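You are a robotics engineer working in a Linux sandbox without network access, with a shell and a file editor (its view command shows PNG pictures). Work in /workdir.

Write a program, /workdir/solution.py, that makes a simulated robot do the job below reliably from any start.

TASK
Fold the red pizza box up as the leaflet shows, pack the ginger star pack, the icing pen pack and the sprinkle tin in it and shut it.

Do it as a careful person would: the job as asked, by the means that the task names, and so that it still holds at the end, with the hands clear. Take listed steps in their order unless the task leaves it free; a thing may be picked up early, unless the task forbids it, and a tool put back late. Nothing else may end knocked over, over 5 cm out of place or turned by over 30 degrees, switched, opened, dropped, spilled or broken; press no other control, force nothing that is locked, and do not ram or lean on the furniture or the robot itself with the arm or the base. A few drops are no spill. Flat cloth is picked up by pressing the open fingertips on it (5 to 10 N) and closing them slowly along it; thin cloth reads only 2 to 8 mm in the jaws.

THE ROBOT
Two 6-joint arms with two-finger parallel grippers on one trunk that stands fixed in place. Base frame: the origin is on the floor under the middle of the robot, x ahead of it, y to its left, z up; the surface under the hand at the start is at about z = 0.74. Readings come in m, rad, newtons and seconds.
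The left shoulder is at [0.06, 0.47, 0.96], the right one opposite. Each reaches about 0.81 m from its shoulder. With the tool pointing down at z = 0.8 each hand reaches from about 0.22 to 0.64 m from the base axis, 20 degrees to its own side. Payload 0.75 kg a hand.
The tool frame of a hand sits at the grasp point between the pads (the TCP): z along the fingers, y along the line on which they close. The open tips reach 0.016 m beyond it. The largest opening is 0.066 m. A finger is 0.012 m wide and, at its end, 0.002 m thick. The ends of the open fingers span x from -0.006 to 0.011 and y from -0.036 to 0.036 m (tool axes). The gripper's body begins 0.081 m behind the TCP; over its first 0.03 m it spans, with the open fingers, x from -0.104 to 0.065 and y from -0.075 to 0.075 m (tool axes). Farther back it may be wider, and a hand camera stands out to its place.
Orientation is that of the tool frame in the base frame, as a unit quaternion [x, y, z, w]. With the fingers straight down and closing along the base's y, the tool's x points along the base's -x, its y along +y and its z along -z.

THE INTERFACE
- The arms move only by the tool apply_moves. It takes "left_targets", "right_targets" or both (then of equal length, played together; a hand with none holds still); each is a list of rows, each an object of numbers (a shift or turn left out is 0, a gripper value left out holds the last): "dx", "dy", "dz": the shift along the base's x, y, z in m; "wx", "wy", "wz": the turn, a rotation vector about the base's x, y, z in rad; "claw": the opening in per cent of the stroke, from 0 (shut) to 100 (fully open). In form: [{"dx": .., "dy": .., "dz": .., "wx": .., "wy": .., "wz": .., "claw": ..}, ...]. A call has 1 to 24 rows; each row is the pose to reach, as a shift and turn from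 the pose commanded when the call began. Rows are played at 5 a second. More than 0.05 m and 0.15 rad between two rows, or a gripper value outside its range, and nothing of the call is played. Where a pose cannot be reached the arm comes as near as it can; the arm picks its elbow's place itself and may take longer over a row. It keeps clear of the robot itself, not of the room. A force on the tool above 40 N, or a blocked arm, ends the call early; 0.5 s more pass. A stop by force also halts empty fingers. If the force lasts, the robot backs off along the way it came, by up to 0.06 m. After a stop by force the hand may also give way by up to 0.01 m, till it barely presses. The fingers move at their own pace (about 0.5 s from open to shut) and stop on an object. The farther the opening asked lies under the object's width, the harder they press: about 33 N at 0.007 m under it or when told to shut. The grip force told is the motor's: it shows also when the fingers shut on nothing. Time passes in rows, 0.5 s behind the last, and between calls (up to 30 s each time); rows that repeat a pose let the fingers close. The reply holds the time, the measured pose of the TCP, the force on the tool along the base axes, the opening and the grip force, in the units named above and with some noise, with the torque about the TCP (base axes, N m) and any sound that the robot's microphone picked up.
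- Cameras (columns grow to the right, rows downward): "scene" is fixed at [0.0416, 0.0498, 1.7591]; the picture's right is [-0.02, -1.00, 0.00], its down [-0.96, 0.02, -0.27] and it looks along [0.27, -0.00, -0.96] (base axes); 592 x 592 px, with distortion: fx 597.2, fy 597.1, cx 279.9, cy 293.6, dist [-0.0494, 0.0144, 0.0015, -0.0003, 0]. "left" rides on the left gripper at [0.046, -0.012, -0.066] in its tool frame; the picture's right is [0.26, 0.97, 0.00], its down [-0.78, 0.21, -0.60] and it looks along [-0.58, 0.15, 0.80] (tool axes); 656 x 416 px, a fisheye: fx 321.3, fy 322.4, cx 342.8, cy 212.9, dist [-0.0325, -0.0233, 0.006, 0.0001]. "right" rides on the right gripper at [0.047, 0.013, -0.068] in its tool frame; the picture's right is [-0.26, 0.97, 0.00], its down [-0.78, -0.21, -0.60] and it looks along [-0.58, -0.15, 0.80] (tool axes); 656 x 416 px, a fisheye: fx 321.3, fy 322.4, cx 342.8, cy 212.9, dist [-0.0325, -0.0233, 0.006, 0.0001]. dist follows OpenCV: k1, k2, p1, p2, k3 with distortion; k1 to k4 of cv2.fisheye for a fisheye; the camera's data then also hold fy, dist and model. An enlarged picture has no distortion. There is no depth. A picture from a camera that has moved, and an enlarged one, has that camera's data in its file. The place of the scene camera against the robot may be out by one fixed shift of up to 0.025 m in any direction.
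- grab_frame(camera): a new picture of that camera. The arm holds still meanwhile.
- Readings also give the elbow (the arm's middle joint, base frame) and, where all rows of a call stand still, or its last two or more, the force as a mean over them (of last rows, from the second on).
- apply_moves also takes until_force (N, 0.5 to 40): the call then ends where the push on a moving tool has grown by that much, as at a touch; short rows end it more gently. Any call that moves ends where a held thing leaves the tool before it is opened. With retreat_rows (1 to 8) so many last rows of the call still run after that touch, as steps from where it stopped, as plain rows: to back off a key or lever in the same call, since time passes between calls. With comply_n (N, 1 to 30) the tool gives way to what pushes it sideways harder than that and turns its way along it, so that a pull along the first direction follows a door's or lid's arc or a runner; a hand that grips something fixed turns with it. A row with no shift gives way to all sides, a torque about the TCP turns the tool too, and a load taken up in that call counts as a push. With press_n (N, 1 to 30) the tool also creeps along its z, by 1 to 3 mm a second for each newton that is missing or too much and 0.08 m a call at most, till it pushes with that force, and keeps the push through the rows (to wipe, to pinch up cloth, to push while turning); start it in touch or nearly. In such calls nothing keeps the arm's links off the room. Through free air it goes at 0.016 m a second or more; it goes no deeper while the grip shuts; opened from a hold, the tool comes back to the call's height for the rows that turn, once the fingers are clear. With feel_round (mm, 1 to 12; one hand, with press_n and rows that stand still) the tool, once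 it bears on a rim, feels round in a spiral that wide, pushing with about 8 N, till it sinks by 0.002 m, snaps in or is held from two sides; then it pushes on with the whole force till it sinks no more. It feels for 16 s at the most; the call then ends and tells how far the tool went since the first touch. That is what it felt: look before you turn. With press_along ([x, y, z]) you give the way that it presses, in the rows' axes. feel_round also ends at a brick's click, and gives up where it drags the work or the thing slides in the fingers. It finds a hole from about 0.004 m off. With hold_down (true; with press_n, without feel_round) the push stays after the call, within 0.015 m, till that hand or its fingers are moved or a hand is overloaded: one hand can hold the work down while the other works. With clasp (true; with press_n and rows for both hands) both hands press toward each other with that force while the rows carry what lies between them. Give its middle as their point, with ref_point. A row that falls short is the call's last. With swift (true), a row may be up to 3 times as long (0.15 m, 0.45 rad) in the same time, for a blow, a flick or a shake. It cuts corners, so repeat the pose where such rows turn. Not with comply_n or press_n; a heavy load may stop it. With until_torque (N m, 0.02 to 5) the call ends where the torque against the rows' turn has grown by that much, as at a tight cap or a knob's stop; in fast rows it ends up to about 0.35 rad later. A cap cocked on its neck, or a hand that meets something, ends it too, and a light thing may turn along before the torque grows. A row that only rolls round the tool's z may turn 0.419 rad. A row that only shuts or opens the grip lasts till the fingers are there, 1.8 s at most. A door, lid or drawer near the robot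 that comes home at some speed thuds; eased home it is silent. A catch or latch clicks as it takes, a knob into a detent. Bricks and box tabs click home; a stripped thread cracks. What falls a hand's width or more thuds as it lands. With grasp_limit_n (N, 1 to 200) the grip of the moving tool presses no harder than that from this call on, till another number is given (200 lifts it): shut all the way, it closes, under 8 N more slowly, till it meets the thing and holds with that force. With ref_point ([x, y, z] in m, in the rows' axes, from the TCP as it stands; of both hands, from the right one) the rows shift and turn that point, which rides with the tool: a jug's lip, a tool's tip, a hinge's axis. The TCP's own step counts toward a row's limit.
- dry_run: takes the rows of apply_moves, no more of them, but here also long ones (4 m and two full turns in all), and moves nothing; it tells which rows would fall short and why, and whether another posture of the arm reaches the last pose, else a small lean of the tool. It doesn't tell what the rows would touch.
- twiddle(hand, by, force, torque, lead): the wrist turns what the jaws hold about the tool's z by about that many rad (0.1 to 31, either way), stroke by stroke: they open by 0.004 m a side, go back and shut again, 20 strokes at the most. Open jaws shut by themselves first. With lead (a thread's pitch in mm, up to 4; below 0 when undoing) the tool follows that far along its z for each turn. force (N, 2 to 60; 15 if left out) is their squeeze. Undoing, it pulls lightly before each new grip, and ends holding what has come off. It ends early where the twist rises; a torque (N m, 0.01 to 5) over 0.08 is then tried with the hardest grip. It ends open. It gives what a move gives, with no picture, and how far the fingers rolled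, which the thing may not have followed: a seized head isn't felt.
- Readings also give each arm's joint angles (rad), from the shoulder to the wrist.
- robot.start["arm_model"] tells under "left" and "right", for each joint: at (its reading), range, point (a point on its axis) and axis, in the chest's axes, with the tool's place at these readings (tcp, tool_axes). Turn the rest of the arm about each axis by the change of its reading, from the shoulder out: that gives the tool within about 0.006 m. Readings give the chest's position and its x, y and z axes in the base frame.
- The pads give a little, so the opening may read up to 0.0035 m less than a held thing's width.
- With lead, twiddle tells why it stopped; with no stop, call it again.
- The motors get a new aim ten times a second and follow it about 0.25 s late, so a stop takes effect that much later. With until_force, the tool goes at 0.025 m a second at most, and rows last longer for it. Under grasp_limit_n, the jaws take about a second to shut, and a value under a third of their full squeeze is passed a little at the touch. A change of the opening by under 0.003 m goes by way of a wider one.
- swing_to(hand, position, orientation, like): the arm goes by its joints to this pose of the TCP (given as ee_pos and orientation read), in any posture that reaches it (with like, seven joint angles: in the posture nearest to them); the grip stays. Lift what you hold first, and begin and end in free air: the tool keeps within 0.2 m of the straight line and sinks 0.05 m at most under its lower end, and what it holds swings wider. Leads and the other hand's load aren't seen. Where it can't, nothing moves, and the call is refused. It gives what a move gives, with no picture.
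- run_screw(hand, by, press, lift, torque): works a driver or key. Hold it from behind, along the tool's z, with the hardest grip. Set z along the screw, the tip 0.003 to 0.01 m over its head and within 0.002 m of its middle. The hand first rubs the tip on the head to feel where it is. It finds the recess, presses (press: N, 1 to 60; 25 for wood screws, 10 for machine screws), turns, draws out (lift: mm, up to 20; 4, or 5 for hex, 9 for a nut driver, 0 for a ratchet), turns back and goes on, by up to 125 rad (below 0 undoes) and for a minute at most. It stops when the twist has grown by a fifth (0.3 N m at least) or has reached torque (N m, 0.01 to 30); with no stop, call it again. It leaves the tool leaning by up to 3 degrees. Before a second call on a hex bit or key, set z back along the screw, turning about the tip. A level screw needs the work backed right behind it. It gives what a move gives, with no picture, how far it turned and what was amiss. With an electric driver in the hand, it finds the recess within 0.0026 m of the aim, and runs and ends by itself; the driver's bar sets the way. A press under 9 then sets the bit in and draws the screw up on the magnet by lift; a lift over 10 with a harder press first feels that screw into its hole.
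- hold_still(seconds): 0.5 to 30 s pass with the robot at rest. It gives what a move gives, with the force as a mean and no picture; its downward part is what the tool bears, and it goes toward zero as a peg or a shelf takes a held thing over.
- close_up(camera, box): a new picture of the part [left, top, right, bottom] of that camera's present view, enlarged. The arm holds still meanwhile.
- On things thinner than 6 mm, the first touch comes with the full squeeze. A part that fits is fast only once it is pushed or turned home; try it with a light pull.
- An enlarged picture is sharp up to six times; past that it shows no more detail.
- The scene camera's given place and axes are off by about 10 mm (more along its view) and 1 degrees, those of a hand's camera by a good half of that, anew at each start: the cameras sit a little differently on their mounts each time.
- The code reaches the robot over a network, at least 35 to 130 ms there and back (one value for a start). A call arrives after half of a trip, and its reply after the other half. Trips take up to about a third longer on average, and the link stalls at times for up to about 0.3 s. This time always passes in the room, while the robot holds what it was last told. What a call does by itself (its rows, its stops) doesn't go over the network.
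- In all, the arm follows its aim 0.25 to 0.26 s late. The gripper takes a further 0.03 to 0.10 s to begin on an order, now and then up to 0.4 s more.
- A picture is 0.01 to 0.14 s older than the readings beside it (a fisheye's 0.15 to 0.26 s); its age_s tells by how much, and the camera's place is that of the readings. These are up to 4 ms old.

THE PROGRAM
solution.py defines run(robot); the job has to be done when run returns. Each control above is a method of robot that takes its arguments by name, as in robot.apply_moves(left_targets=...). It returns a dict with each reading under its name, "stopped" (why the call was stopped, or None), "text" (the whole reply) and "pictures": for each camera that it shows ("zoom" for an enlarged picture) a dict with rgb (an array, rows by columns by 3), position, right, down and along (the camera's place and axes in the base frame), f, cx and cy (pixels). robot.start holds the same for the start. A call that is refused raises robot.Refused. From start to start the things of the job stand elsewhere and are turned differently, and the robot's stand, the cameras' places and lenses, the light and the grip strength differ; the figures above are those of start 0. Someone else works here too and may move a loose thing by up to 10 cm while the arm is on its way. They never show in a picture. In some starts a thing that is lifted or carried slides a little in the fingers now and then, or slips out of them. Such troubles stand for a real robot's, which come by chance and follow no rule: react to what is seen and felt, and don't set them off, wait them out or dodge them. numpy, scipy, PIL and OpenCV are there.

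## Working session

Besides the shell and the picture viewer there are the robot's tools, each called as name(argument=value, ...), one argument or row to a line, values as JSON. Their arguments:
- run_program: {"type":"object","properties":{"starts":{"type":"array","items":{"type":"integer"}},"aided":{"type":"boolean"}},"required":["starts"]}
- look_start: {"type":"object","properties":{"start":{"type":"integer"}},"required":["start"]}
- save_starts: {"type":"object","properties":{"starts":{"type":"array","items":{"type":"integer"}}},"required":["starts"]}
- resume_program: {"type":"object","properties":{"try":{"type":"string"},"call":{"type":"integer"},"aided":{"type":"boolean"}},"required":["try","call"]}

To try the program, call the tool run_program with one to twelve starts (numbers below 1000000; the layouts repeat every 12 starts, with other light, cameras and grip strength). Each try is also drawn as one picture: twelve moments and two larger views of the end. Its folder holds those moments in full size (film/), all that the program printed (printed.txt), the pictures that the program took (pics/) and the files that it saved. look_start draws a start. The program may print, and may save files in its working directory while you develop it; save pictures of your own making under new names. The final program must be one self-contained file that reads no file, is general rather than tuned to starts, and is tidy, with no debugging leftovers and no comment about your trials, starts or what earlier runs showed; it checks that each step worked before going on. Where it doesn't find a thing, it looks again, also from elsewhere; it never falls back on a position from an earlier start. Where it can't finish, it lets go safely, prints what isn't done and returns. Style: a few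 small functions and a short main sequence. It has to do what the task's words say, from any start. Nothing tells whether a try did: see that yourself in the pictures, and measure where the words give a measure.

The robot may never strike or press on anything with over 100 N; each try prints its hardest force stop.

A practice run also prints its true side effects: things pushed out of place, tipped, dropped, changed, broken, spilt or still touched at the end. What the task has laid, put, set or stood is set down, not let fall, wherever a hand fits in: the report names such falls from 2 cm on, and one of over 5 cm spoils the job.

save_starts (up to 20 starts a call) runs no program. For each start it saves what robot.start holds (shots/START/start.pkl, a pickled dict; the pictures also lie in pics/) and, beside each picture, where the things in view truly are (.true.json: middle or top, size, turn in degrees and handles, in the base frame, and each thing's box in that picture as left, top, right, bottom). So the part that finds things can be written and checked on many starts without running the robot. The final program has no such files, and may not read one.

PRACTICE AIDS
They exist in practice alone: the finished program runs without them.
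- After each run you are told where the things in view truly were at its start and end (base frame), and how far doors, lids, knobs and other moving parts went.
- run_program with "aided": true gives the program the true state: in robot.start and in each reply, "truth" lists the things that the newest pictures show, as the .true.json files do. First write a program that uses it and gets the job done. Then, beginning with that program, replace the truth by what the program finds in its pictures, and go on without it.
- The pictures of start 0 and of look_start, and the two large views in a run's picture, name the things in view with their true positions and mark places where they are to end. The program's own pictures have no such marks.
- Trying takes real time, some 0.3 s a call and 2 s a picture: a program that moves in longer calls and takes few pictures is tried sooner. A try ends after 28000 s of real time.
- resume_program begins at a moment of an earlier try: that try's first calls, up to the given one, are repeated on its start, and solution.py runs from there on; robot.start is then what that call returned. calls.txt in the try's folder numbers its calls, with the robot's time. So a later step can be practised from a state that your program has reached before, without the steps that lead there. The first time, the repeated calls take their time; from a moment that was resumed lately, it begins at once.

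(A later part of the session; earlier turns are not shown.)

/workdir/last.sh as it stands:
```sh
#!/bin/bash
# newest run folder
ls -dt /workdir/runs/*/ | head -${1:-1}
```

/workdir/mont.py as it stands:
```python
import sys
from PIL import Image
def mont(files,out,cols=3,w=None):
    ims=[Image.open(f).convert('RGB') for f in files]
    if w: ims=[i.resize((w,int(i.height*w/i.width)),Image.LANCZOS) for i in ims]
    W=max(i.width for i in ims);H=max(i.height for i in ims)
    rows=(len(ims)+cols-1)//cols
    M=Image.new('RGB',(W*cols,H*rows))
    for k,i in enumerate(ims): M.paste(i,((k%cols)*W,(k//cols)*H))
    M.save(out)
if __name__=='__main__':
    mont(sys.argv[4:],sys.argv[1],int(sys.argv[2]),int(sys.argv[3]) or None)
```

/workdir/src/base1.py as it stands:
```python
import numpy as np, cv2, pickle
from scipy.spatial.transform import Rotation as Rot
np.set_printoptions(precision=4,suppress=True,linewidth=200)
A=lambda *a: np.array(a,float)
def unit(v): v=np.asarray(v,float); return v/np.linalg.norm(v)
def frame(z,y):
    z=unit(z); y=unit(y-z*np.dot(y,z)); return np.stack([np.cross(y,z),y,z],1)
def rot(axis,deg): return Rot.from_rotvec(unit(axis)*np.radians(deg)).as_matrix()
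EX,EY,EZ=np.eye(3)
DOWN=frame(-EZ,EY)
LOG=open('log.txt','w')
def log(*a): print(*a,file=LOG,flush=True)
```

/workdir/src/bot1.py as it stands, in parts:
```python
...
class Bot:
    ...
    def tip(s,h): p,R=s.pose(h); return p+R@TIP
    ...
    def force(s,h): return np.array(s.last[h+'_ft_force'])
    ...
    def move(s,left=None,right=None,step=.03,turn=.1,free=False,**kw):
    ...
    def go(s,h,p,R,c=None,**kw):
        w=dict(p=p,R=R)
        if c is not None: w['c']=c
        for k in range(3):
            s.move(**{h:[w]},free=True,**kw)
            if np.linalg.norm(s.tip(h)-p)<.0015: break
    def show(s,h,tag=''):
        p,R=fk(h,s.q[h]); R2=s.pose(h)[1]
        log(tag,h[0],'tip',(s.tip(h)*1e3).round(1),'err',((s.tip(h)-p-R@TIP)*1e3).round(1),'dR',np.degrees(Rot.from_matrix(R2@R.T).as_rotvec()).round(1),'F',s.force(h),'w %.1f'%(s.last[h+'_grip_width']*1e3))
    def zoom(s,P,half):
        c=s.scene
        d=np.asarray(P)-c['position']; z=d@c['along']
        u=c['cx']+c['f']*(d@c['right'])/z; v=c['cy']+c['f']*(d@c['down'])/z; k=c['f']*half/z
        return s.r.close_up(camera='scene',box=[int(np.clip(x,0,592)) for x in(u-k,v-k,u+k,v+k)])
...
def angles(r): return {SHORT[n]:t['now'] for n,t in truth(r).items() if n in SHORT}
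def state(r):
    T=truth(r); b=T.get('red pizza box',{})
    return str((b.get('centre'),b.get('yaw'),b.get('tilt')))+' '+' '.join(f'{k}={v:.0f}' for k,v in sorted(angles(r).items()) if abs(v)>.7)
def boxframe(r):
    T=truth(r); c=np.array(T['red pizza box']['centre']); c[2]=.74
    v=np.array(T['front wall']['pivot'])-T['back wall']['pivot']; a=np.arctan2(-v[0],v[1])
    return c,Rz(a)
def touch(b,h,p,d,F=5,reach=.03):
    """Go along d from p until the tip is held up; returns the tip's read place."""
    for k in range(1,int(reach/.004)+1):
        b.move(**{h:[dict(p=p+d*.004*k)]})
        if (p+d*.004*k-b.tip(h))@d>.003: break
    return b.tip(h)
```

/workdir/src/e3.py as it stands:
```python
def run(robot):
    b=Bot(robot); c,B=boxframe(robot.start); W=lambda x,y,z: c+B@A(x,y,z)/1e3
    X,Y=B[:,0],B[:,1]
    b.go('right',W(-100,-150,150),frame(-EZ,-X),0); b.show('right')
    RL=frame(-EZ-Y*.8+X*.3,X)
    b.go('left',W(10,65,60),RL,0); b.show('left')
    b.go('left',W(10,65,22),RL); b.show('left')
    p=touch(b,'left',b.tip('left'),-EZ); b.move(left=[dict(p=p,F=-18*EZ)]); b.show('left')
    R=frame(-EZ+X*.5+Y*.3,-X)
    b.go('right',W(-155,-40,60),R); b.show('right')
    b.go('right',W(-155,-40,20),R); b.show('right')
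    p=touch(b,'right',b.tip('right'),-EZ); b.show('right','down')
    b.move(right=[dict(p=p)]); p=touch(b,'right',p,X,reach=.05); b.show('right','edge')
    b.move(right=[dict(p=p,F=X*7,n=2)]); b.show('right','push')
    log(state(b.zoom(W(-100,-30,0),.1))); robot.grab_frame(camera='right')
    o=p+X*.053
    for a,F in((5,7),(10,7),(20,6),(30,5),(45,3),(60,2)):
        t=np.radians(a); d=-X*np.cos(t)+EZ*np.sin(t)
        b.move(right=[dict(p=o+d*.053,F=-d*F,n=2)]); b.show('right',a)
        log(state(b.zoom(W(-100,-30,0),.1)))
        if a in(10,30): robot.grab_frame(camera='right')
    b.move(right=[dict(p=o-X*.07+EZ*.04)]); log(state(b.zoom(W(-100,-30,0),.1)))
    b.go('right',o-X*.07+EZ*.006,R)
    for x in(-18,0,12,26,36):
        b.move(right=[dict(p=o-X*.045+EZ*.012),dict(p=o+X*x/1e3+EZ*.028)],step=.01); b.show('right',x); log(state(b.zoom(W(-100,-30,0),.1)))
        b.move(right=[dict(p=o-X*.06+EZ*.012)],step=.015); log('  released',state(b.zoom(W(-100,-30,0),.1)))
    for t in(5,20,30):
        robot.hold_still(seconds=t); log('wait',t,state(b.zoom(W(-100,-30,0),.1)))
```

```bash
cd /workdir; d=$(./last.sh); cat $d/log.txt | cut -c1-150; ls $d/pics | grep png | tr '\n' ' '
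```

```text
 r tip [ 313.4 -208.9  890.4] err [-0.  0. -0.] dR [ 0. -0.  0.] F [ 4.6  4.6 -0.5] w 0.0
 l tip [401.3  16.3 799. ] err [ 0. -0.  0.] dR [-0. -0.  0.] F [ 0.4 -0.1 -3.5] w 0.2
 l tip [402.5  18.4 760.5] err [-0.  0.  0.] dR [-0.  0. -0.] F [-1.7  2.3  0.9] w 0.2
 l tip [400.3  22.1 749.9] err [-3.4  3.7 -5.8] dR [ 0.3  0.5 -0.3] F [ 2.4 -3.5  5.4] w 0.2
 r tip [ 245.4 -109.5  796. ] err [-0.  0. -0.] dR [0. 0. 0.] F [-0.5  1.   1.2] w 0.0
ODD [('right hand out of reach, approached as far as the arm can', "row 1 (row 1: the arm would meet the robot's body; short by 0.015 m and 0.017 rad)
ODD [('right hand out of reach, approached as far as the arm can', "row 1 (row 1: the arm would meet the robot's body; short by 0.018 m and 0.017 rad)
ODD [('right hand out of reach, approached as far as the arm can', "row 1 (row 1: the arm would meet the robot's body; short by 0.017 m and 0.017 rad)
 r tip [ 246.2 -110.4  792.7] err [-0.  0. -0.] dR [0. 0. 0.] F [-0.3  0.3  2.1] w 0.0
ODD [('right hand out of reach, approached as far as the arm can', "row 1 (row 1: the arm would meet the robot's body; short by 0.005 m and 0.0 rad)")
down r tip [ 246.5 -110.1  792.4] err [0.3 0.3 3.7] dR [ 0.2 -0.2 -0.1] F [-1.3  0.8  2.9] w 0.0
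edge r tip [ 294.5 -110.2  793.2] err [ 0.3 -5.1  0.7] dR [-0.3  0.3 -1.2] F [-2.2 -4.1  1.3] w 0.0
push r tip [ 304.  -121.4  796.2] err [  9.5 -11.1   3.1] dR [-0.6 -0.4 -1.7] F [ 3.2  4.8 -3.2] w 0.0
([0.398, -0.048, 0.742], -174.0, 0) 
5 r tip [ 304.8 -124.1  799.3] err [ 10.  -13.9   1.5] dR [-0.9 -0.2 -2. ] F [-0.2  1.  -2.7] w 0.0
([0.398, -0.048, 0.742], -174.0, 0) 
10 r tip [ 307.4 -120.9  805.8] err [ 12.1 -10.8   3.5] dR [-0.6 -0.3 -2. ] F [ 0.1 -0.4 -2.5] w 0.0
([0.398, -0.048, 0.742], -174.0, 0) 
20 r tip [ 307.4 -119.4  814.4] err [ 9.6 -9.5  3.1] dR [-0.7 -0.1 -1.9] F [-0.5 -0.5 -4. ] w 0.0
([0.398, -0.048, 0.742], -174.0, 0) 
30 r tip [ 308.8 -119.5  821.3] err [  7.2 -10.    1.6] dR [-0.8  0.  -1.6] F [-0.6 -0.1 -3. ] w 0.0
([0.398, -0.048, 0.742], -174.0, 0) 
45 r tip [ 313.  -116.7  831.2] err [ 3.  -8.1  0.5] dR [-0.6  0.2 -1.6] F [-0.8 -0.6 -4.1] w 0.0
([0.398, -0.048, 0.742], -174.0, 0) 
60 r tip [ 322.3 -115.2  838.8] err [ 1.4 -7.7 -0.2] dR [-0.6  0.5 -1.3] F [-0.9 -0.7 -3.3] w 0.0
([0.398, -0.048, 0.742], -174.0, 0) 
([0.398, -0.048, 0.742], -174.0, 0) 
-18 r tip [ 331.5 -103.2  823.8] err [2.2 3.4 2.7] dR [ 0.1 -0.2  0.5] F [-0.6 -0.7 -3.3] w 0.0
([0.398, -0.048, 0.742], -174.0, 0) 
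  released ([0.398, -0.048, 0.742], -174.0, 0) 
0 r tip [ 350.  -102.3  821.9] err [2.8 2.4 0.8] dR [ 0.  -0.3  0.4] F [-2.7 -4.9  1.9] w 0.0
([0.398, -0.048, 0.742], -174.0, 0) 
  released ([0.398, -0.048, 0.742], -174.0, 0) 
12 r tip [ 360.8 -100.4  822.2] err [1.6 3.1 1.1] dR [ 0.1 -0.2  0.4] F [-3.1 -5.1  1.2] w 0.0
([0.398, -0.048, 0.742], -174.0, 0) 
  released ([0.398, -0.048, 0.742], -174.0, 0) 
26 r tip [375.2 -98.4 821.6] err [2.1 3.6 0.5] dR [ 0.1 -0.2  0.4] F [-3.8 -4.7  2.1] w 0.0
([0.398, -0.048, 0.742], -174.0, 0) 
  released ([0.398, -0.048, 0.742], -174.0, 0) 
36 r tip [383.7 -98.3 821.3] err [0.6 2.6 0.2] dR [ 0.  -0.1  0.3] F [-4.6 -4.3  0.6] w 0.0
([0.398, -0.048, 0.742], -174.0, 0) 
  released ([0.398, -0.048, 0.741], -174.0, 0) 
wait 5 ([0.398, -0.048, 0.741], -174.0, 0) 
wait 20 ([0.398, -0.048, 0.741], -174.0, 0) 
wait 30 ([0.398, -0.048, 0.741], -174.0, 0) 
000_left.png 000_right.png 000_scene.png 037_zoom.png 038_right.png 040_zoom.png 042_zoom.png 043_right.png 046_zoom.png 048_zoom.png 049_right.png 051_zoom.png 053_zoom.png 055_zoom.png 061_zoom.png 063_zoom.png 066_zoom.png 068_zoom.png 070_zoom.png 073_zoom.png 075_zoom.png 077_zoom.png 080_zoom.png 082_zoom.png 085_zoom.png 088_zoom.png 091_zoom.png 
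```

```bash
cd /workdir; python3 - <<'EOF'
s=open('src/e3.py').read()
s=s.replace("    RL=frame","""    def ok(p,R):
        p0,R0=b.cmd['right']; r=robot.dry_run(right_targets=[dict(zip(('dx','dy','dz','wx','wy','wz'),map(float,[*(p-p0),*Rot.from_matrix(R@R0.T).as_rotvec()])))])
        return r['text']
    log(ok(A(.35,-.1,.8),DOWN)); log(ok(A(.15,-.1,.8),DOWN))
    for R,n in((DOWN,'yY'),(frame(-EZ,-EX),'yX')):
      for y in(-.15,):
        for z in(.70,.76,.8,.85,.9,.95):
            lo,hi=.05,.35
            for k in range(6):
                m=(lo+hi)/2
                if 'short' in ok(A(m,y,z),R): lo=m
                else: hi=m
            log(n,y,z,round(hi,3))
    RL=frame""")
open('src/e3.py','w').write(s)
EOF
cat src/base1.py src/kin.py src/bot1.py src/e3.py > solution.py
```

```text
(no output)
```

run_program(
  starts=[16],
  aided=true,
)

```text
start 16: the program ran to its end; ended at 131 s after 152 calls; force stops 0; side effects: kit box is still touched; picture: runs/009_start16/film.png
truly, at the start (base frame, m): red pizza box middle [0.502, -0.028, 0.741], turned -179.0 degrees; ginger star pack middle [0.563, 0.31, 0.753], turned -33.0 degrees; red pizza box inside top [0.502, -0.03, 0.743], turned -179.0 degrees; icing pen pack middle [0.384, 0.37, 0.75], turned 95.0 degrees; sprinkle tin middle [0.35, 0.214, 0.753], turned -160.0 degrees; red pizza box inner wall middle [0.5, 0.145, 0.741], turned to -0.0 degrees (shut 90.0, open 0.0); red pizza box wall top middle [0.5, 0.115, 0.741], turned to -0.0 degrees (shut 90.0, open 0.0); red pizza box right front ear middle [0.393, 0.083, 0.741], turned to -0.0 degrees (shut 90.0, open 0.0); red pizza box right side middle [0.394, -0.029, 0.741], turned to -0.0 degrees (shut 90.0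, open 0.0); red pizza box front wall middle [0.501, 0.085, 0.741], turned to -0.0 degrees (shut 90.0, open 0.0); red pizza box right back ear middle [0.395, -0.142, 0.741], turned to 0.0 degrees (shut 90.0, open 0.0); red pizza box left front ear middle [0.609, 0.086, 0.741], turned to -0.0 degrees (shut 90.0, open 0.0); red pizza box back wall middle [0.503, -0.141, 0.741], turned to -0.0 degrees (shut 90.0, open 0.0); red pizza box right lid wing middle [0.406, -0.254, 0.741], turned to 0.0 degrees (shut 90.0, open 0.0); red pizza box lid middle [0.504, -0.249, 0.741], turned to 0.0 degrees (shut 90.0, open 0.0)
truly, at the end (base frame, m): red pizza box middle [0.502, -0.028, 0.741], turned -179.0 degrees; ginger star pack middle [0.563, 0.31, 0.753], turned -33.0 degrees; red pizza box inside top [0.502, -0.03, 0.743], turned -179.0 degrees; icing pen pack middle [0.384, 0.37, 0.75], turned 95.0 degrees; sprinkle tin middle [0.35, 0.214, 0.753], turned -160.0 degrees; red pizza box front wall middle [0.501, 0.085, 0.741], turned to 0.0 degrees (shut 90.0, open 0.0); red pizza box wall top middle [0.5, 0.115, 0.742], turned to -0.0 degrees (shut 90.0, open 0.0); red pizza box right side middle [0.394, -0.029, 0.742], turned to 0.0 degrees (shut 90.0, open 0.0); red pizza box right back ear middle [0.395, -0.142, 0.742], turned to 0.0 degrees (shut 90.0, open 0.0); red pizza box left front ear middle [0.609, 0.085, 0.742], turned to 0.0 degrees (shut 90.0, open 0.0); red pizza box inner wall middle [0.5, 0.144, 0.742], turned to -0.0 degrees (shut 90.0, open 0.0); red pizza box left side middle [0.61, -0.027, 0.741], turned to 0.0 degrees (shut 90.0, open 0.0); red pizza box right front ear middle [0.393, 0.083, 0.742], turned to 0.0 degrees (shut 90.0, open 0.0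); red pizza box back wall middle [0.503, -0.141, 0.742], turned to 0.0 degrees (shut 90.0, open 0.0); red pizza box right lid wing middle [0.406, -0.254, 0.742], turned to -0.0 degrees (shut 90.0, open 0.0); red pizza box left back ear middle [0.611, -0.14, 0.742], turned to 0.0 degrees (shut 90.0, open 0.0)
truly, parts that move: red pizza box inner wall turns from 90 (shut) to 0 (open) degrees: -0 at the start, -0 to -0 on the way, -0 at the end; red pizza box wall top turns from 90 (shut) to 0 (open) degrees: -0 at the start, -0 to -0 on the way, -0 at the end; red pizza box right front ear turns from 90 (shut) to 0 (open) degrees: -0 at the start, -0 to -0 on the way, 0 at the end; red pizza box right side turns from 90 (shut) to 0 (open) degrees: -0 at the start, -0 to -0 on the way, 0 at the end; red pizza box front wall turns from 90 (shut) to 0 (open) degrees: -0 at the start, -0 to -0 on the way, 0 at the end; red pizza box right back ear turns from 90 (shut) to 0 (open) degrees: 0 at the start, 0 to 0 on the way, 0 at the end; red pizza box left front ear turns from 90 (shut) to 0 (open) degrees: -0 at the start, -0 to -0 on the way, 0 at the end; red pizza box back wall turns from 90 (shut) to 0 (open) degrees: -0 at the start, -0 to -0 on the way, 0 at the end
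```

```bash
cd /workdir; d=$(./last.sh); cat $d/log.txt | cut -c1-250; ls $d/pics | grep png | tr '\n' ' '
```

```text
 r tip [ 403.2 -179.3  889. ] err [-0.  0. -0.] dR [-0.  0.  0.] F [ 4.4  3.1 -1.6] w 0.0
every row is in reach
right hand would fall short: row 1 (row 1: the arm would meet the robot's body; short by 0.043 m and 0.244 rad; no clear posture reaches the last pose from here)
yY -0.15 0.7 0.242
yY -0.15 0.76 0.205
yY -0.15 0.8 0.191
yY -0.15 0.85 0.055
yY -0.15 0.9 0.055
yY -0.15 0.95 0.055
yX -0.15 0.7 0.252
yX -0.15 0.76 0.205
yX -0.15 0.8 0.195
yX -0.15 0.85 0.055
yX -0.15 0.9 0.055
yX -0.15 0.95 0.055
 l tip [507.   38.9 796.2] err [0. 0. 0.] dR [-0. -0.  0.] F [ 7.1 -4.3 -3.9] w 0.0
 l tip [513.4  35.4 765.5] err [0. 0. 0.] dR [ 0. -0.  0.] F [-4.7  3.5  3.3] w 0.0
 l tip [516.6  33.9 740.9] err [ 0.4  0.2 -0.4] dR [ 0.1 -0.6 -0.3] F [ 0.2 -0.5 17.5] w 0.0
 r tip [345.2 -70.9 796.7] err [0. 0. 0.] dR [ 0. -0. -0.] F [ 3.6  5.3 -4.3] w 0.0
 r tip [345.6 -72.3 757.4] err [-0.  0. -0.] dR [0. 0. 0.] F [ 3.3  5.3 -4. ] w 0.0
down r tip [347.2 -70.  747.4] err [1.6 2.2 6.1] dR [ 1.  -0.4 -0.8] F [-5.5 -6.   9.8] w 0.0
edge r tip [354.5 -66.3 749.6] err [-4.7  3.5  2.2] dR [ 0.8  0.4 -0.4] F [-8.9 -9.3  8.3] w 0.0
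push r tip [365.2 -67.5 755.5] err [10.7 -1.1  5.8] dR [ 0.6 -0.8 -1.2] F [-0.2  0.2 -3.1] w 0.0
([0.502, -0.028, 0.741], -179.0, 0) 
5 r tip [365.4 -69.  758.5] err [10.7 -2.6  4.3] dR [ 0.2 -0.6 -1.4] F [-0.2  0.4 -3.5] w 0.0
([0.502, -0.028, 0.741], -179.0, 0) 
10 r tip [369.  -71.4 762.4] err [13.7 -5.1  3.6] dR [ 0.2 -0.4 -1.9] F [-1.2 -0.9 -3.7] w 0.0
([0.502, -0.028, 0.741], -179.0, 0) 
20 r tip [369.2 -71.3 769.7] err [11.5 -5.   1.9] dR [ 0.2 -0.4 -1.9] F [-1.3  0.  -4.7] w 0.0
([0.502, -0.028, 0.741], -179.0, 0) 
30 r tip [370.4 -70.3 776.3] err [ 8.8 -4.1  0.1] dR [ 0.1 -0.2 -1.6] F [-2.  -0.6 -4.7] w 0.0
([0.502, -0.028, 0.741], -179.0, 0) 
45 r tip [374.7 -68.  787.1] err [ 4.7 -1.8  0. ] dR [ 0.1  0.1 -1.5] F [ 0.   0.1 -4. ] w 0.0
([0.502, -0.028, 0.741], -179.0, 0) 
60 r tip [383.6 -66.5 794.7] err [ 2.6 -0.5 -0.8] dR [ 0.3  0.2 -1.3] F [-0.5 -0.3 -3.7] w 0.0
([0.502, -0.028, 0.741], -179.0, 0) 
([0.502, -0.028, 0.741], -179.0, 0) 
-18 r tip [392.6 -61.7 781.9] err [3.1 4.2 4.2] dR [ 0.8 -0.2 -0.9] F [-1.7 -1.5 -2.5] w 0.0
([0.502, -0.028, 0.741], -179.0, 0) 
  released ([0.502, -0.028, 0.741], -179.0, 0) 
0 r tip [409.5 -61.4 779.2] err [2.  4.3 1.6] dR [ 0.4  0.2 -0.6] F [-3.6 -3.6  2.3] w 0.0
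([0.502, -0.028, 0.741], -179.0, 0) 
  released ([0.502, -0.028, 0.741], -179.0, 0) 
12 r tip [420.3 -62.7 778.2] err [0.8 2.9 0.6] dR [ 0.7  0.2 -0.7] F [-4.  -4.6  1.9] w 0.0
([0.502, -0.028, 0.741], -179.0, 0) 
  released ([0.502, -0.028, 0.741], -179.0, 0) 
26 r tip [434.9 -61.2 777.5] err [ 1.4  4.2 -0.1] dR [ 0.8  0.4 -0.5] F [-4.3 -4.   1.7] w 0.0
([0.502, -0.028, 0.741], -179.0, 0) 
  released ([0.502, -0.028, 0.741], -179.0, 0) 
36 r tip [444.4 -61.8 778. ] err [0.9 3.5 0.4] dR [ 0.8  0.4 -0.5] F [-5.1 -5.1  1.8] w 0.0
([0.502, -0.028, 0.741], -179.0, 0) 
  released ([0.502, -0.028, 0.741], -179.0, 0) 
wait 5 ([0.502, -0.028, 0.741], -179.0, 0) 
wait 20 ([0.502, -0.028, 0.741], -179.0, 0) 
wait 30 ([0.502, -0.028, 0.741], -179.0, 0) 
000_left.png 000_right.png 000_scene.png 113_zoom.png 114_right.png 116_zoom.png 119_zoom.png 120_right.png 122_zoom.png 124_zoom.png 125_right.png 127_zoom.png 129_zoom.png 132_zoom.png 137_zoom.png 140_zoom.png 142_zoom.png 144_zoom.png 147_zoom.png 149_zoom.png 151_zoom.png 154_zoom.png 156_zoom.png 159_zoom.png 162_zoom.png 165_zoom.png 168_zoom.png 
```

```bash
cd /workdir
cat > src/e3.py <<'EOF'
def run(robot):
    b=Bot(robot); c,B=boxframe(robot.start); W=lambda x,y,z: c+B@A(x,y,z)/1e3
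    X,Y=B[:,0],B[:,1]
    def st(tag,P=W(-100,-30,0)): b.show('right',str(tag)+' '+state(b.zoom(P,.1)).split(')')[1])
    b.go('right',W(-100,-150,150),frame(-EZ,-X),0)
    RL=frame(-EZ-Y*.8+X*.3,X)
    b.go('left',W(10,65,60),RL,0)
    b.go('left',W(10,65,22),RL)
    p=touch(b,'left',b.tip('left'),-EZ); b.move(left=[dict(p=p,F=-18*EZ)])
    R=frame(-EZ+X*.5+Y*.3,-X)
    b.go('right',W(-152,-40,60),R)
    b.go('right',W(-152,-40,20),R)
    p=touch(b,'right',b.tip('right'),-EZ); b.show('right','down')
    z=p[2]
    for k in range(8):
        b.move(right=[dict(p=p+X*.004,F=X*8-EZ*6)]); b.show('right','slide')
        p2=b.tip('right'); p2[2]=z
        done=(p2-p)@X<.001; p=p+X*((p2-p)@X)
        if done: break
    b.move(right=[dict(p=p,F=X*10-EZ*3,n=2)]); st('push'); robot.grab_frame(camera='right')
    o=p+X*.053
    for a,F in((2,9),(5,8),(10,7),(20,6),(30,5),(45,3),(60,2)):
        t=np.radians(a); d=-X*np.cos(t)+EZ*np.sin(t)
        b.move(right=[dict(p=o+d*.053,F=-d*F,n=2)]); st(a)
        if a in(10,30): robot.grab_frame(camera='right')
    b.move(right=[dict(p=o-X*.07+EZ*.04)]); st('rel')
    b.go('right',o-X*.07+EZ*.006,R)
    for x in(-18,0,12,26,36):
        b.move(right=[dict(p=o-X*.045+EZ*.008),dict(p=o+X*x/1e3+EZ*.028)],step=.01); st(x)
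        b.move(right=[dict(p=o-X*.06+EZ*.008)],step=.015); st('  released')
    for t in(5,20,30):
        robot.hold_still(seconds=t); st('wait')
EOF
cat src/base1.py src/kin.py src/bot1.py src/e3.py > solution.py
```

```text
(no output)
```

run_program(
  starts=[16],
  aided=true,
)

```text
start 16: the program ran to its end; ended at 129 s after 84 calls; force stops 0; side effects: kit box is still touched; picture: runs/010_start16/film.png
truly, at the start (base frame, m): red pizza box middle [0.502, -0.028, 0.741], turned -179.0 degrees; ginger star pack middle [0.563, 0.31, 0.753], turned -33.0 degrees; red pizza box inside top [0.502, -0.03, 0.743], turned -179.0 degrees; icing pen pack middle [0.384, 0.37, 0.75], turned 95.0 degrees; sprinkle tin middle [0.35, 0.214, 0.753], turned -160.0 degrees; red pizza box inner wall middle [0.5, 0.145, 0.741], turned to -0.0 degrees (shut 90.0, open 0.0); red pizza box wall top middle [0.5, 0.115, 0.741], turned to -0.0 degrees (shut 90.0, open 0.0); red pizza box right front ear middle [0.393, 0.083, 0.741], turned to -0.0 degrees (shut 90.0, open 0.0); red pizza box right side middle [0.394, -0.029, 0.741], turned to -0.0 degrees (shut 90.0, open 0.0); red pizza box front wall middle [0.501, 0.085, 0.741], turned to -0.0 degrees (shut 90.0, open 0.0); red pizza box right back ear middle [0.395, -0.142, 0.741], turned to 0.0 degrees (shut 90.0, open 0.0); red pizza box left front ear middle [0.609, 0.086, 0.741], turned to -0.0 degrees (shut 90.0, open 0.0); red pizza box back wall middle [0.503, -0.141, 0.741], turned to -0.0 degrees (shut 90.0, open 0.0); red pizza box right lid wing middle [0.406, -0.254, 0.741], turned to 0.0 degrees (shut 90.0, open 0.0); red pizza box lid middle [0.504, -0.249, 0.741], turned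 to 0.0 degrees (shut 90.0, open 0.0)
truly, at the end (base frame, m): red pizza box middle [0.511, -0.025, 0.741], turned -176.0 degrees; ginger star pack middle [0.563, 0.31, 0.753], turned -33.0 degrees; red pizza box inside top [0.511, -0.027, 0.743], turned -176.0 degrees; icing pen pack middle [0.384, 0.37, 0.75], turned 95.0 degrees; sprinkle tin middle [0.35, 0.214, 0.753], turned -160.0 degrees; red pizza box front wall middle [0.503, 0.088, 0.742], turned to 0.1 degrees (shut 90.0, open 0.0); red pizza box right back ear middle [0.411, -0.145, 0.742], turned to 0.1 degrees (shut 90.0, open 0.0); red pizza box right side middle [0.403, -0.033, 0.742], turned to 0.0 degrees (shut 90.0, open 0.0); red pizza box wall top middle [0.501, 0.118, 0.742], turned to -0.0 degrees (shut 90.0, open 0.0); red pizza box left front ear middle [0.611, 0.094, 0.742], turned to 0.1 degrees (shut 90.0, open 0.0); red pizza box inner wall middle [0.499, 0.147, 0.742], turned to -0.0 degrees (shut 90.0, open 0.0); red pizza box back wall middle [0.519, -0.138, 0.742], turned to 0.0 degrees (shut 90.0, open 0.0); red pizza box left side middle [0.619, -0.018, 0.742], turned to 0.1 degrees (shut 90.0, open 0.0); red pizza box right front ear middle [0.395, 0.08, 0.742], turned to 0.0 degrees (shut 90.0, open 0.0); red pizza box right lid wing middle [0.429, -0.256, 0.742], turned to 0.0 degrees (shut 90.0, open 0.0); red pizza box lid middle [0.526, -0.246, 0.742], turned to -0.0 degrees (shut 90.0, open 0.0)
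truly, parts that move: red pizza box inner wall turns from 90 (shut) to 0 (open) degrees: -0 at the start, -0 to -0 on the way, -0 at the end; red pizza box wall top turns from 90 (shut) to 0 (open) degrees: -0 at the start, -0 to -0 on the way, -0 at the end; red pizza box right front ear turns from 90 (shut) to 0 (open) degrees: -0 at the start, -0 to 0.1 on the way, 0 at the end; red pizza box right side turns from 90 (shut) to 0 (open) degrees: -0 at the start, -0 to 0.2 on the way, 0 at the end; red pizza box front wall turns from 90 (shut) to 0 (open) degrees: -0 at the start, -0 to 0.1 on the way, 0.1 at the end; red pizza box right back ear turns from 90 (shut) to 0 (open) degrees: 0 at the start, 0 to 0.1 on the way, 0.1 at the end; red pizza box left front ear turns from 90 (shut) to 0 (open) degrees: -0 at the start, -0 to 0.1 on the way, 0.1 at the end; red pizza box back wall turns from 90 (shut) to 0 (open) degrees: -0 at the start, -0 to 0.1 on the way, 0 at the end
```

```bash
cd /workdir; d=$(./last.sh); cat $d/log.txt | cut -c1-250; ls $d/pics | grep png | tr '\n' ' '
```

```text
down r tip [348.3 -68.3 747.5] err [0.4 3.4 6.5] dR [ 0.6 -0.4  0.1] F [-5.6 -8.3 12. ] w 0.0
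slide r tip [357.7 -70.7 750.8] err [ 5.4 -2.5  3.3] dR [ 0.2 -0.3 -1.1] F [-5.8 -0.9  1.4] w 0.0
slide r tip [373.6 -75.4 750.6] err [12.  -7.3  3.1] dR [ 0.1 -0.5 -1.7] F [-5.8 -6.4 10. ] w 0.0
slide r tip [384.6 -69.9 750.9] err [ 7.1 -2.   3.4] dR [ 0.1 -0.5 -0.8] F [-6.3 -5.5 10.1] w 0.0
slide r tip [394.3 -69.3 751. ] err [ 5.7 -1.4  3.5] dR [ 0.2 -0.4 -0.5] F [-8.9 -3.7  9.7] w 0.0
slide r tip [404.4 -68.3 751.1] err [ 6.1 -0.5  3.6] dR [ 0.2 -0.2 -0.6] F [-8.1 -4.   7.4] w 0.0
slide r tip [414.6 -68.9 751.1] err [ 6.3 -1.3  3.5] dR [ 0.1  0.  -0.7] F [-9.2 -2.6  9.7] w 0.0
slide r tip [420.  -69.2 750.5] err [ 1.4 -1.7  3. ] dR [-0.3  0.2 -0.6] F [-16.5 -11.4  17.3] w 0.0
slide r tip [424.3 -69.  750.5] err [ 0.3 -1.6  3. ] dR [-0.4  0.3 -0.6] F [-16.8 -12.2  18.3] w 0.0
push   r tip [437.2 -72.3 751.6] err [13.  -4.9  4.1] dR [ 0.4 -0.3 -1.1] F [-6.2 -3.3  5.8] w 0.0
2   r tip [445.3 -77.5 755.1] err [ 21.1 -10.1   5.7] dR [ 0.1 -1.  -1.5] F [ 1.8  2.3 -3.5] w 0.0
5   r tip [444.5 -77.4 756.3] err [ 20.1 -10.    4.2] dR [ 0.3 -0.7 -1.8] F [ 1.8  1.1 -3.2] w 0.0
10   r tip [444.2 -77.3 759.5] err [19.1 -9.9  2.8] dR [ 0.3 -0.6 -2. ] F [ 0.8  0.9 -3.9] w 0.0
20   r tip [441.7 -75.2 766.8] err [14.2 -7.8  1.1] dR [ 0.3 -0.1 -1.5] F [-0.7 -0.7 -3.9] w 0.0
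30   r tip [442.7 -76.5 771.8] err [11.4 -9.2 -2.3] dR [-0.2  0.1 -1.9] F [-0.8 -0.1 -4. ] w 0.0
45   r tip [444.5 -70.4 781.9] err [ 4.7 -3.2 -3.1] dR [ 0.   0.3 -0.9] F [-0.9  0.8 -4.2] w 0.0
60   r tip [452.4 -69.3 790.2] err [ 1.6 -2.2 -3.2] dR [-0.1  0.7 -0.4] F [-1.4 -1.  -3. ] w 0.0
rel   r tip [404.4 -66.  785.9] err [-2.8  1.6 -1.6] dR [-0.3  0.2  0.2] F [ 5.   5.3 -2.7] w 0.0
-18   r tip [461.1 -71.3 774.1] err [ 1.9 -4.3 -1.4] dR [-0.1  0.1 -0.3] F [-3.  -2.9  0.1] w 0.0
  released   r tip [416.  -72.  751.8] err [-1.3 -4.5 -3.7] dR [-0.4  0.2  0.3] F [ 4.9  5.5 -4.4] w 0.0
0   r tip [477.7 -70.3 772. ] err [ 0.5 -3.5 -3.5] dR [-0.3  0.4 -0.2] F [-4.6 -4.3  1.4] w 0.0
  released   r tip [415.8 -71.3 752. ] err [-1.5 -3.8 -3.5] dR [-0.7  0.2  0. ] F [ 4.7  5.2 -4.4] w 0.0
12   r tip [489.4 -69.9 771.2] err [ 0.2 -3.2 -4.3] dR [-0.4  0.4 -0.4] F [-4.9 -4.7  1.9] w 0.0
  released   r tip [415.6 -71.  751.5] err [-1.6 -3.5 -4. ] dR [-0.5  0.   0.1] F [ 2.8  3.8 -3.2] w 0.0
26   r tip [503.3 -69.8 769.5] err [ 0.1 -3.3 -6. ] dR [-0.4  0.5 -0.2] F [-6.1 -4.9  1.7] w 0.0
  released   r tip [415.2 -71.4 751.6] err [-2.1 -3.9 -3.9] dR [-0.6  0.1  0. ] F [ 4.   5.9 -3.7] w 0.0
36   r tip [512.1 -70.1 769.2] err [-1.1 -3.7 -6.3] dR [-0.4  0.4 -0.4] F [-5.2 -4.9  2. ] w 0.0
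  released   r tip [415.1 -72.  751.7] err [-2.2 -4.5 -3.8] dR [-0.6  0.1  0. ] F [ 4.5  3.5 -4.3] w 0.0
wait   r tip [415.1 -72.  751.7] err [-2.2 -4.5 -3.8] dR [-0.6  0.1  0. ] F [ 4.5  3.5 -4.3] w 0.0
wait   r tip [415.1 -72.  751.7] err [-2.2 -4.5 -3.8] dR [-0.6  0.1  0. ] F [ 4.5  3.5 -4.3] w 0.0
wait   r tip [415.1 -72.  751.7] err [-2.2 -4.5 -3.8] dR [-0.6  0.1  0. ] F [ 4.5  3.5 -4.3] w 0.0
000_left.png 000_right.png 000_scene.png 042_zoom.png 043_right.png 045_zoom.png 047_zoom.png 049_zoom.png 050_right.png 053_zoom.png 055_zoom.png 056_right.png 058_zoom.png 060_zoom.png 062_zoom.png 068_zoom.png 071_zoom.png 073_zoom.png 075_zoom.png 078_zoom.png 080_zoom.png 082_zoom.png 085_zoom.png 087_zoom.png 090_zoom.png 093_zoom.png 096_zoom.png 099_zoom.png 
```

```bash
cd /workdir
cat > src/e3.py <<'EOF'
def run(robot):
    b=Bot(robot); c,B=boxframe(robot.start); W=lambda x,y,z: c+B@A(x,y,z)/1e3
    X,Y=B[:,0],B[:,1]
    def st(tag,P=W(-100,-30,0)): b.show('right',str(tag)+' '+state(b.zoom(P,.1)).split(')')[1])
    b.go('right',W(-100,-150,150),frame(-EZ,-X),100)
    RL=frame(-EZ-Y*.8+X*.3,X)
    b.go('left',W(20,65,60),RL,0)
    b.go('left',W(20,65,22),RL)
    p=touch(b,'left',b.tip('left'),-EZ); b.move(left=[dict(p=p,F=-18*EZ)])
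    R=frame(-EZ+X*.45+Y*.15,-X); off=-R[:,1]*.033
    b.go('right',W(-152,-40,60)+off,R)
    b.go('right',W(-152,-40,20)+off,R)
    p=touch(b,'right',b.tip('right'),-EZ); b.show('right','down')
    for k in range(1,10):
        b.move(right=[dict(p=p+X*.005*k,F=-EZ*5,n=2)]); b.show('right','slide')
        if (p+X*.005*k-b.tip('right'))@X>.012: break
    p=b.tip('right')
    b.move(right=[dict(p=p,F=X*9-EZ*3,n=2)]); st('push'); robot.grab_frame(camera='right')
    o=p+X*.053
    for a,F in((2,9),(5,8),(10,7),(20,6),(30,5),(45,3)):
        t=np.radians(a); d=-X*np.cos(t)+EZ*np.sin(t)
        b.move(right=[dict(p=o+d*.053,F=-d*F,n=2)]); st(a)
        if a in(10,30): robot.grab_frame(camera='right')
    b.move(right=[dict(p=o-X*.07+EZ*.02)]); st('rel')
    if abs(angles(b.zoom(W(-100,-30,0),.1))['side-'])<5: return
    b.go('right',o-X*.07+EZ*.006,R)
    for x in(-18,0,12,26,36):
        b.move(right=[dict(p=o-X*.045+EZ*.008),dict(p=o+X*x/1e3+EZ*.028)],step=.01); st(x)
        b.move(right=[dict(p=o-X*.045+EZ*.008)],step=.015); st('  released')
    for t in(5,30):
        robot.hold_still(seconds=t); st('wait')
EOF
cat src/base1.py src/kin.py src/bot1.py src/e3.py > solution.py
```

```text
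(no output)
```

run_program(
  starts=[16],
  aided=true,
)

```text
start 16: the program ran to its end; ended at 45 s after 51 calls; force stops 0; side effects: kit box is still touched; picture: runs/011_start16/film.png
truly, at the start (base frame, m): red pizza box middle [0.502, -0.028, 0.741], turned -179.0 degrees; ginger star pack middle [0.563, 0.31, 0.753], turned -33.0 degrees; red pizza box inside top [0.502, -0.03, 0.743], turned -179.0 degrees; icing pen pack middle [0.384, 0.37, 0.75], turned 95.0 degrees; sprinkle tin middle [0.35, 0.214, 0.753], turned -160.0 degrees; red pizza box inner wall middle [0.5, 0.145, 0.741], turned to -0.0 degrees (shut 90.0, open 0.0); red pizza box wall top middle [0.5, 0.115, 0.741], turned to -0.0 degrees (shut 90.0, open 0.0); red pizza box right front ear middle [0.393, 0.083, 0.741], turned to -0.0 degrees (shut 90.0, open 0.0); red pizza box right side middle [0.394, -0.029, 0.741], turned to -0.0 degrees (shut 90.0, open 0.0); red pizza box front wall middle [0.501, 0.085, 0.741], turned to -0.0 degrees (shut 90.0, open 0.0); red pizza box right back ear middle [0.395, -0.142, 0.741], turned to 0.0 degrees (shut 90.0, open 0.0); red pizza box left front ear middle [0.609, 0.086, 0.741], turned to -0.0 degrees (shut 90.0, open 0.0); red pizza box back wall middle [0.503, -0.141, 0.741], turned to -0.0 degrees (shut 90.0, open 0.0); red pizza box right lid wing middle [0.406, -0.254, 0.741], turned to 0.0 degrees (shut 90.0, open 0.0); red pizza box lid middle [0.504, -0.249, 0.741], turned to 0.0 degrees (shut 90.0, open 0.0)
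truly, at the end (base frame, m): red pizza box middle [0.515, -0.029, 0.741], turned -172.0 degrees; ginger star pack middle [0.563, 0.31, 0.753], turned -33.0 degrees; red pizza box inside top [0.515, -0.031, 0.743], turned -172.0 degrees; icing pen pack middle [0.384, 0.37, 0.75], turned 95.0 degrees; sprinkle tin middle [0.35, 0.214, 0.753], turned -160.0 degrees; red pizza box front wall middle [0.499, 0.083, 0.742], turned to 0.1 degrees (shut 90.0, open 0.0); red pizza box right side middle [0.408, -0.044, 0.742], turned to 0.0 degrees (shut 90.0, open 0.0); red pizza box wall top middle [0.495, 0.113, 0.742], turned to -0.0 degrees (shut 90.0, open 0.0); red pizza box left front ear middle [0.606, 0.098, 0.742], turned to 0.0 degrees (shut 90.0, open 0.0); red pizza box right back ear middle [0.424, -0.156, 0.742], turned to 0.0 degrees (shut 90.0, open 0.0); red pizza box inner wall middle [0.491, 0.142, 0.742], turned to -0.0 degrees (shut 90.0, open 0.0); red pizza box left side middle [0.622, -0.014, 0.741], turned to 0.0 degrees (shut 90.0, open 0.0); red pizza box right front ear middle [0.392, 0.067, 0.742], turned to 0.0 degrees (shut 90.0, open 0.0); red pizza box back wall middle [0.531, -0.141, 0.742], turned to -0.0 degrees (shut 90.0, open 0.0); red pizza box right lid wing middle [0.45, -0.265, 0.742], turned to 0.0 degrees (shut 90.0, open 0.0); red pizza box left back ear middle [0.638, -0.125, 0.742], turned to 0.5 degrees (shut 90.0, open 0.0)
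truly, parts that move: red pizza box inner wall turns from 90 (shut) to 0 (open) degrees: -0 at the start, -0 to -0 on the way, -0 at the end; red pizza box wall top turns from 90 (shut) to 0 (open) degrees: -0 at the start, -0 to -0 on the way, -0 at the end; red pizza box right front ear turns from 90 (shut) to 0 (open) degrees: -0 at the start, -0 to -0 on the way, 0 at the end; red pizza box right side turns from 90 (shut) to 0 (open) degrees: -0 at the start, -0 to -0 on the way, 0 at the end; red pizza box front wall turns from 90 (shut) to 0 (open) degrees: -0 at the start, -0 to 0.1 on the way, 0.1 at the end; red pizza box right back ear turns from 90 (shut) to 0 (open) degrees: 0 at the start, 0 to 0 on the way, 0 at the end; red pizza box left front ear turns from 90 (shut) to 0 (open) degrees: -0 at the start, -0 to -0 on the way, 0 at the end; red pizza box back wall turns from 90 (shut) to 0 (open) degrees: -0 at the start, -0 to -0 on the way, -0 at the end
```

```bash
cd /workdir; d=$(./last.sh); cat $d/log.txt | cut -c1-250; ls $d/pics | grep png | tr '\n' ' '
```

```text
down r tip [374.7 -76.1 759.5] err [-0.5 -0.2  3.1] dR [-0.5 -0.3  0. ] F [-4.3 -6.4 10.1] w 66.1
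slide r tip [381.2 -74.3 762. ] err [1.4 1.7 2.6] dR [ 0.5 -0.1 -0.8] F [-3.5 -4.6  1.6] w 66.1
slide r tip [382.3 -75.3 758.9] err [-2.4  0.6 -0.6] dR [ 0.   0.5 -0.6] F [-7.7 -9.   9.3] w 66.1
slide r tip [384.3 -73.9 758.7] err [-5.4  2.  -0.8] dR [-0.1  0.5 -0.3] F [-9.8 -9.1 10. ] w 66.1
slide r tip [386.8 -72.1 758.8] err [-7.9  3.7 -0.7] dR [-0.1  0.5 -0.2] F [-7.2 -6.1  5.3] w 66.1
slide r tip [390.9 -69.6 759. ] err [-8.8  6.2 -0.5] dR [0.2 0.6 0.1] F [-7.7 -4.1  6.9] w 66.1
slide r tip [394.7 -66.1 758.8] err [-10.    9.6  -0.7] dR [0.5 0.6 0.4] F [-8.6 -5.1  6.9] w 66.1
slide r tip [398.6 -65.1 758.8] err [-11.1  10.6  -0.7] dR [0.4 0.6 0.5] F [-9.6 -5.   8.2] w 66.1
slide r tip [401.1 -63.3 758.9] err [-13.6  12.3  -0.6] dR [0.4 0.5 0.7] F [-11.2  -6.1   9.2] w 66.1
push   r tip [407.9 -64.4 759.7] err [ 6.7 -1.2  0.8] dR [-0.4 -0.6  0.1] F [-8.7 -6.8  4.1] w 66.1
2   r tip [420.3 -67.8 766.2] err [19.1 -4.5  5.4] dR [ 0.2 -1.4 -0.7] F [ 0.1 -0.5 -2.6] w 66.1
5   r tip [421.2 -67.8 768. ] err [19.8 -4.5  4.5] dR [ 0.2 -1.5 -0.8] F [ 0.6 -1.2 -3.3] w 66.1
10   r tip [420.4 -68.1 772.4] err [18.5 -4.8  4.3] dR [ 0.3 -1.2 -1.3] F [-1.  -1.7 -4.2] w 66.1
20   r tip [420.  -67.4 778.5] err [15.7 -4.2  1.5] dR [ 0.1 -0.8 -1. ] F [-0.9 -0.2 -3.3] w 66.1
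30   r tip [420.8 -66.5 784.8] err [12.6 -3.3 -0.6] dR [-0.  -0.8 -1.1] F [-0.4  0.  -4.4] w 66.1
45   r tip [423.  -63.3 794.4] err [ 6.4 -0.2 -1.9] dR [ 0.1  0.  -0.6] F [-0.2  0.8 -4.2] w 66.1
rel   r tip [384.7 -60.3 778.7] err [ 0.5  3.2 -0.1] dR [ 0.2 -0.1  0. ] F [ 4.1  6.6 -3. ] w 66.1
000_left.png 000_right.png 000_scene.png 039_zoom.png 040_right.png 042_zoom.png 044_zoom.png 046_zoom.png 047_right.png 049_zoom.png 052_zoom.png 053_right.png 055_zoom.png 057_zoom.png 058_zoom.png 
```

```bash
cd /workdir; d=$(./last.sh); python3 mont.py tmp/m.png 2 560 $d/pics/{040_right,039_zoom}.png
```

```text
(no output)
```

View /workdir/tmp/m.png

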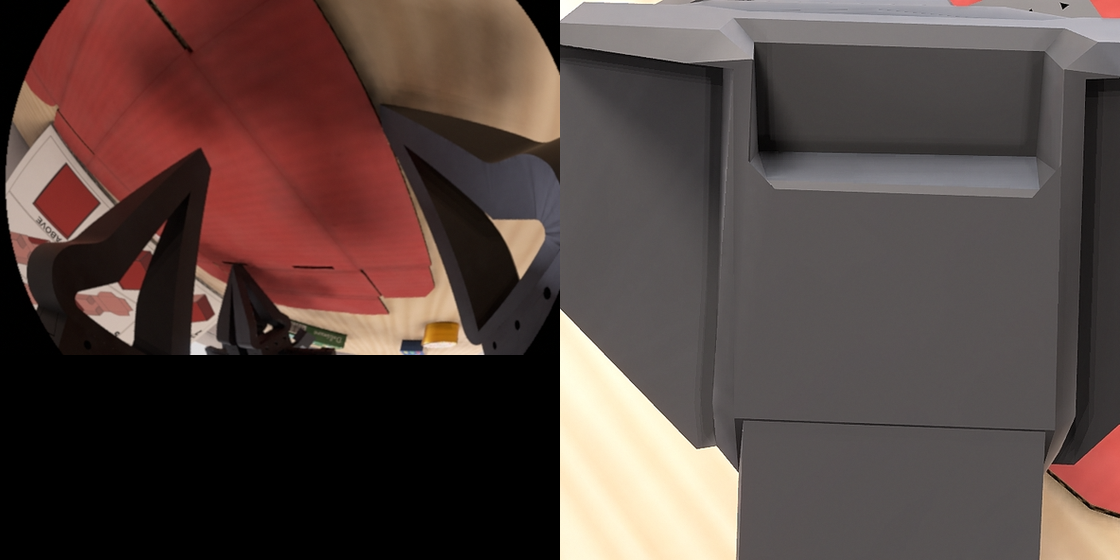

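```bash
cd /workdir
python3 - <<'EOF'
import pickle,numpy as np,cv2
np.set_printoptions(precision=4,suppress=True,linewidth=200)
from scipy.spatial.transform import Rotation as Rot
ims=[]
for s in (0,1,2,3):
    d=pickle.load(open(f'shots/{s}/start.pkl','rb'))
    for h in('left','right'):
        p=d['pictures'][h]; R=Rot.from_quat(d[h+'_orientation']).as_matrix()
        print(s,h,R.T@(p['position']-d[h+'_ee_pos']),R.T@p['along'],R.T@p['right'])
    if s in(1,2): ims.append(np.hstack([cv2.resize(d['pictures'][h]['rgb'][90:290,170:540],None,fx=2,fy=2,interpolation=cv2.INTER_CUBIC) for h in('left','right')]))
im=np.vstack(ims); im=(255*(im/255.)**.6).astype(np.uint8)
cv2.imwrite('tmp/m.png',im[...,::-1])
EOF
```

```text
0 left [ 0.0467 -0.0124 -0.0663] [-0.5784  0.1495  0.802 ] [0.2543 0.9671 0.003 ]
0 right [ 0.0474  0.0126 -0.0684] [-0.5773 -0.1552  0.8017] [-0.2568  0.9664  0.0021]
1 left [ 0.0469 -0.0122 -0.0678] [-0.5768  0.1523  0.8025] [0.2573 0.9662 0.0016]
1 right [ 0.0473  0.0131 -0.0689] [-0.5763 -0.1539  0.8026] [-0.2568  0.9665  0.0007]
2 left [ 0.0475 -0.0131 -0.0679] [-0.578   0.1515  0.8018] [0.2567 0.9666 0.0023]
2 right [ 0.0474  0.0124 -0.0687] [-0.5769 -0.1531  0.8023] [-0.2554  0.9668  0.0008]
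3 left [ 0.0467 -0.0121 -0.0678] [-0.5771  0.1522  0.8023] [ 0.2543  0.9671 -0.0006]
3 right [ 0.0478  0.013  -0.0688] [-0.5757 -0.1534  0.8032] [-0.256   0.9666  0.001 ]
```

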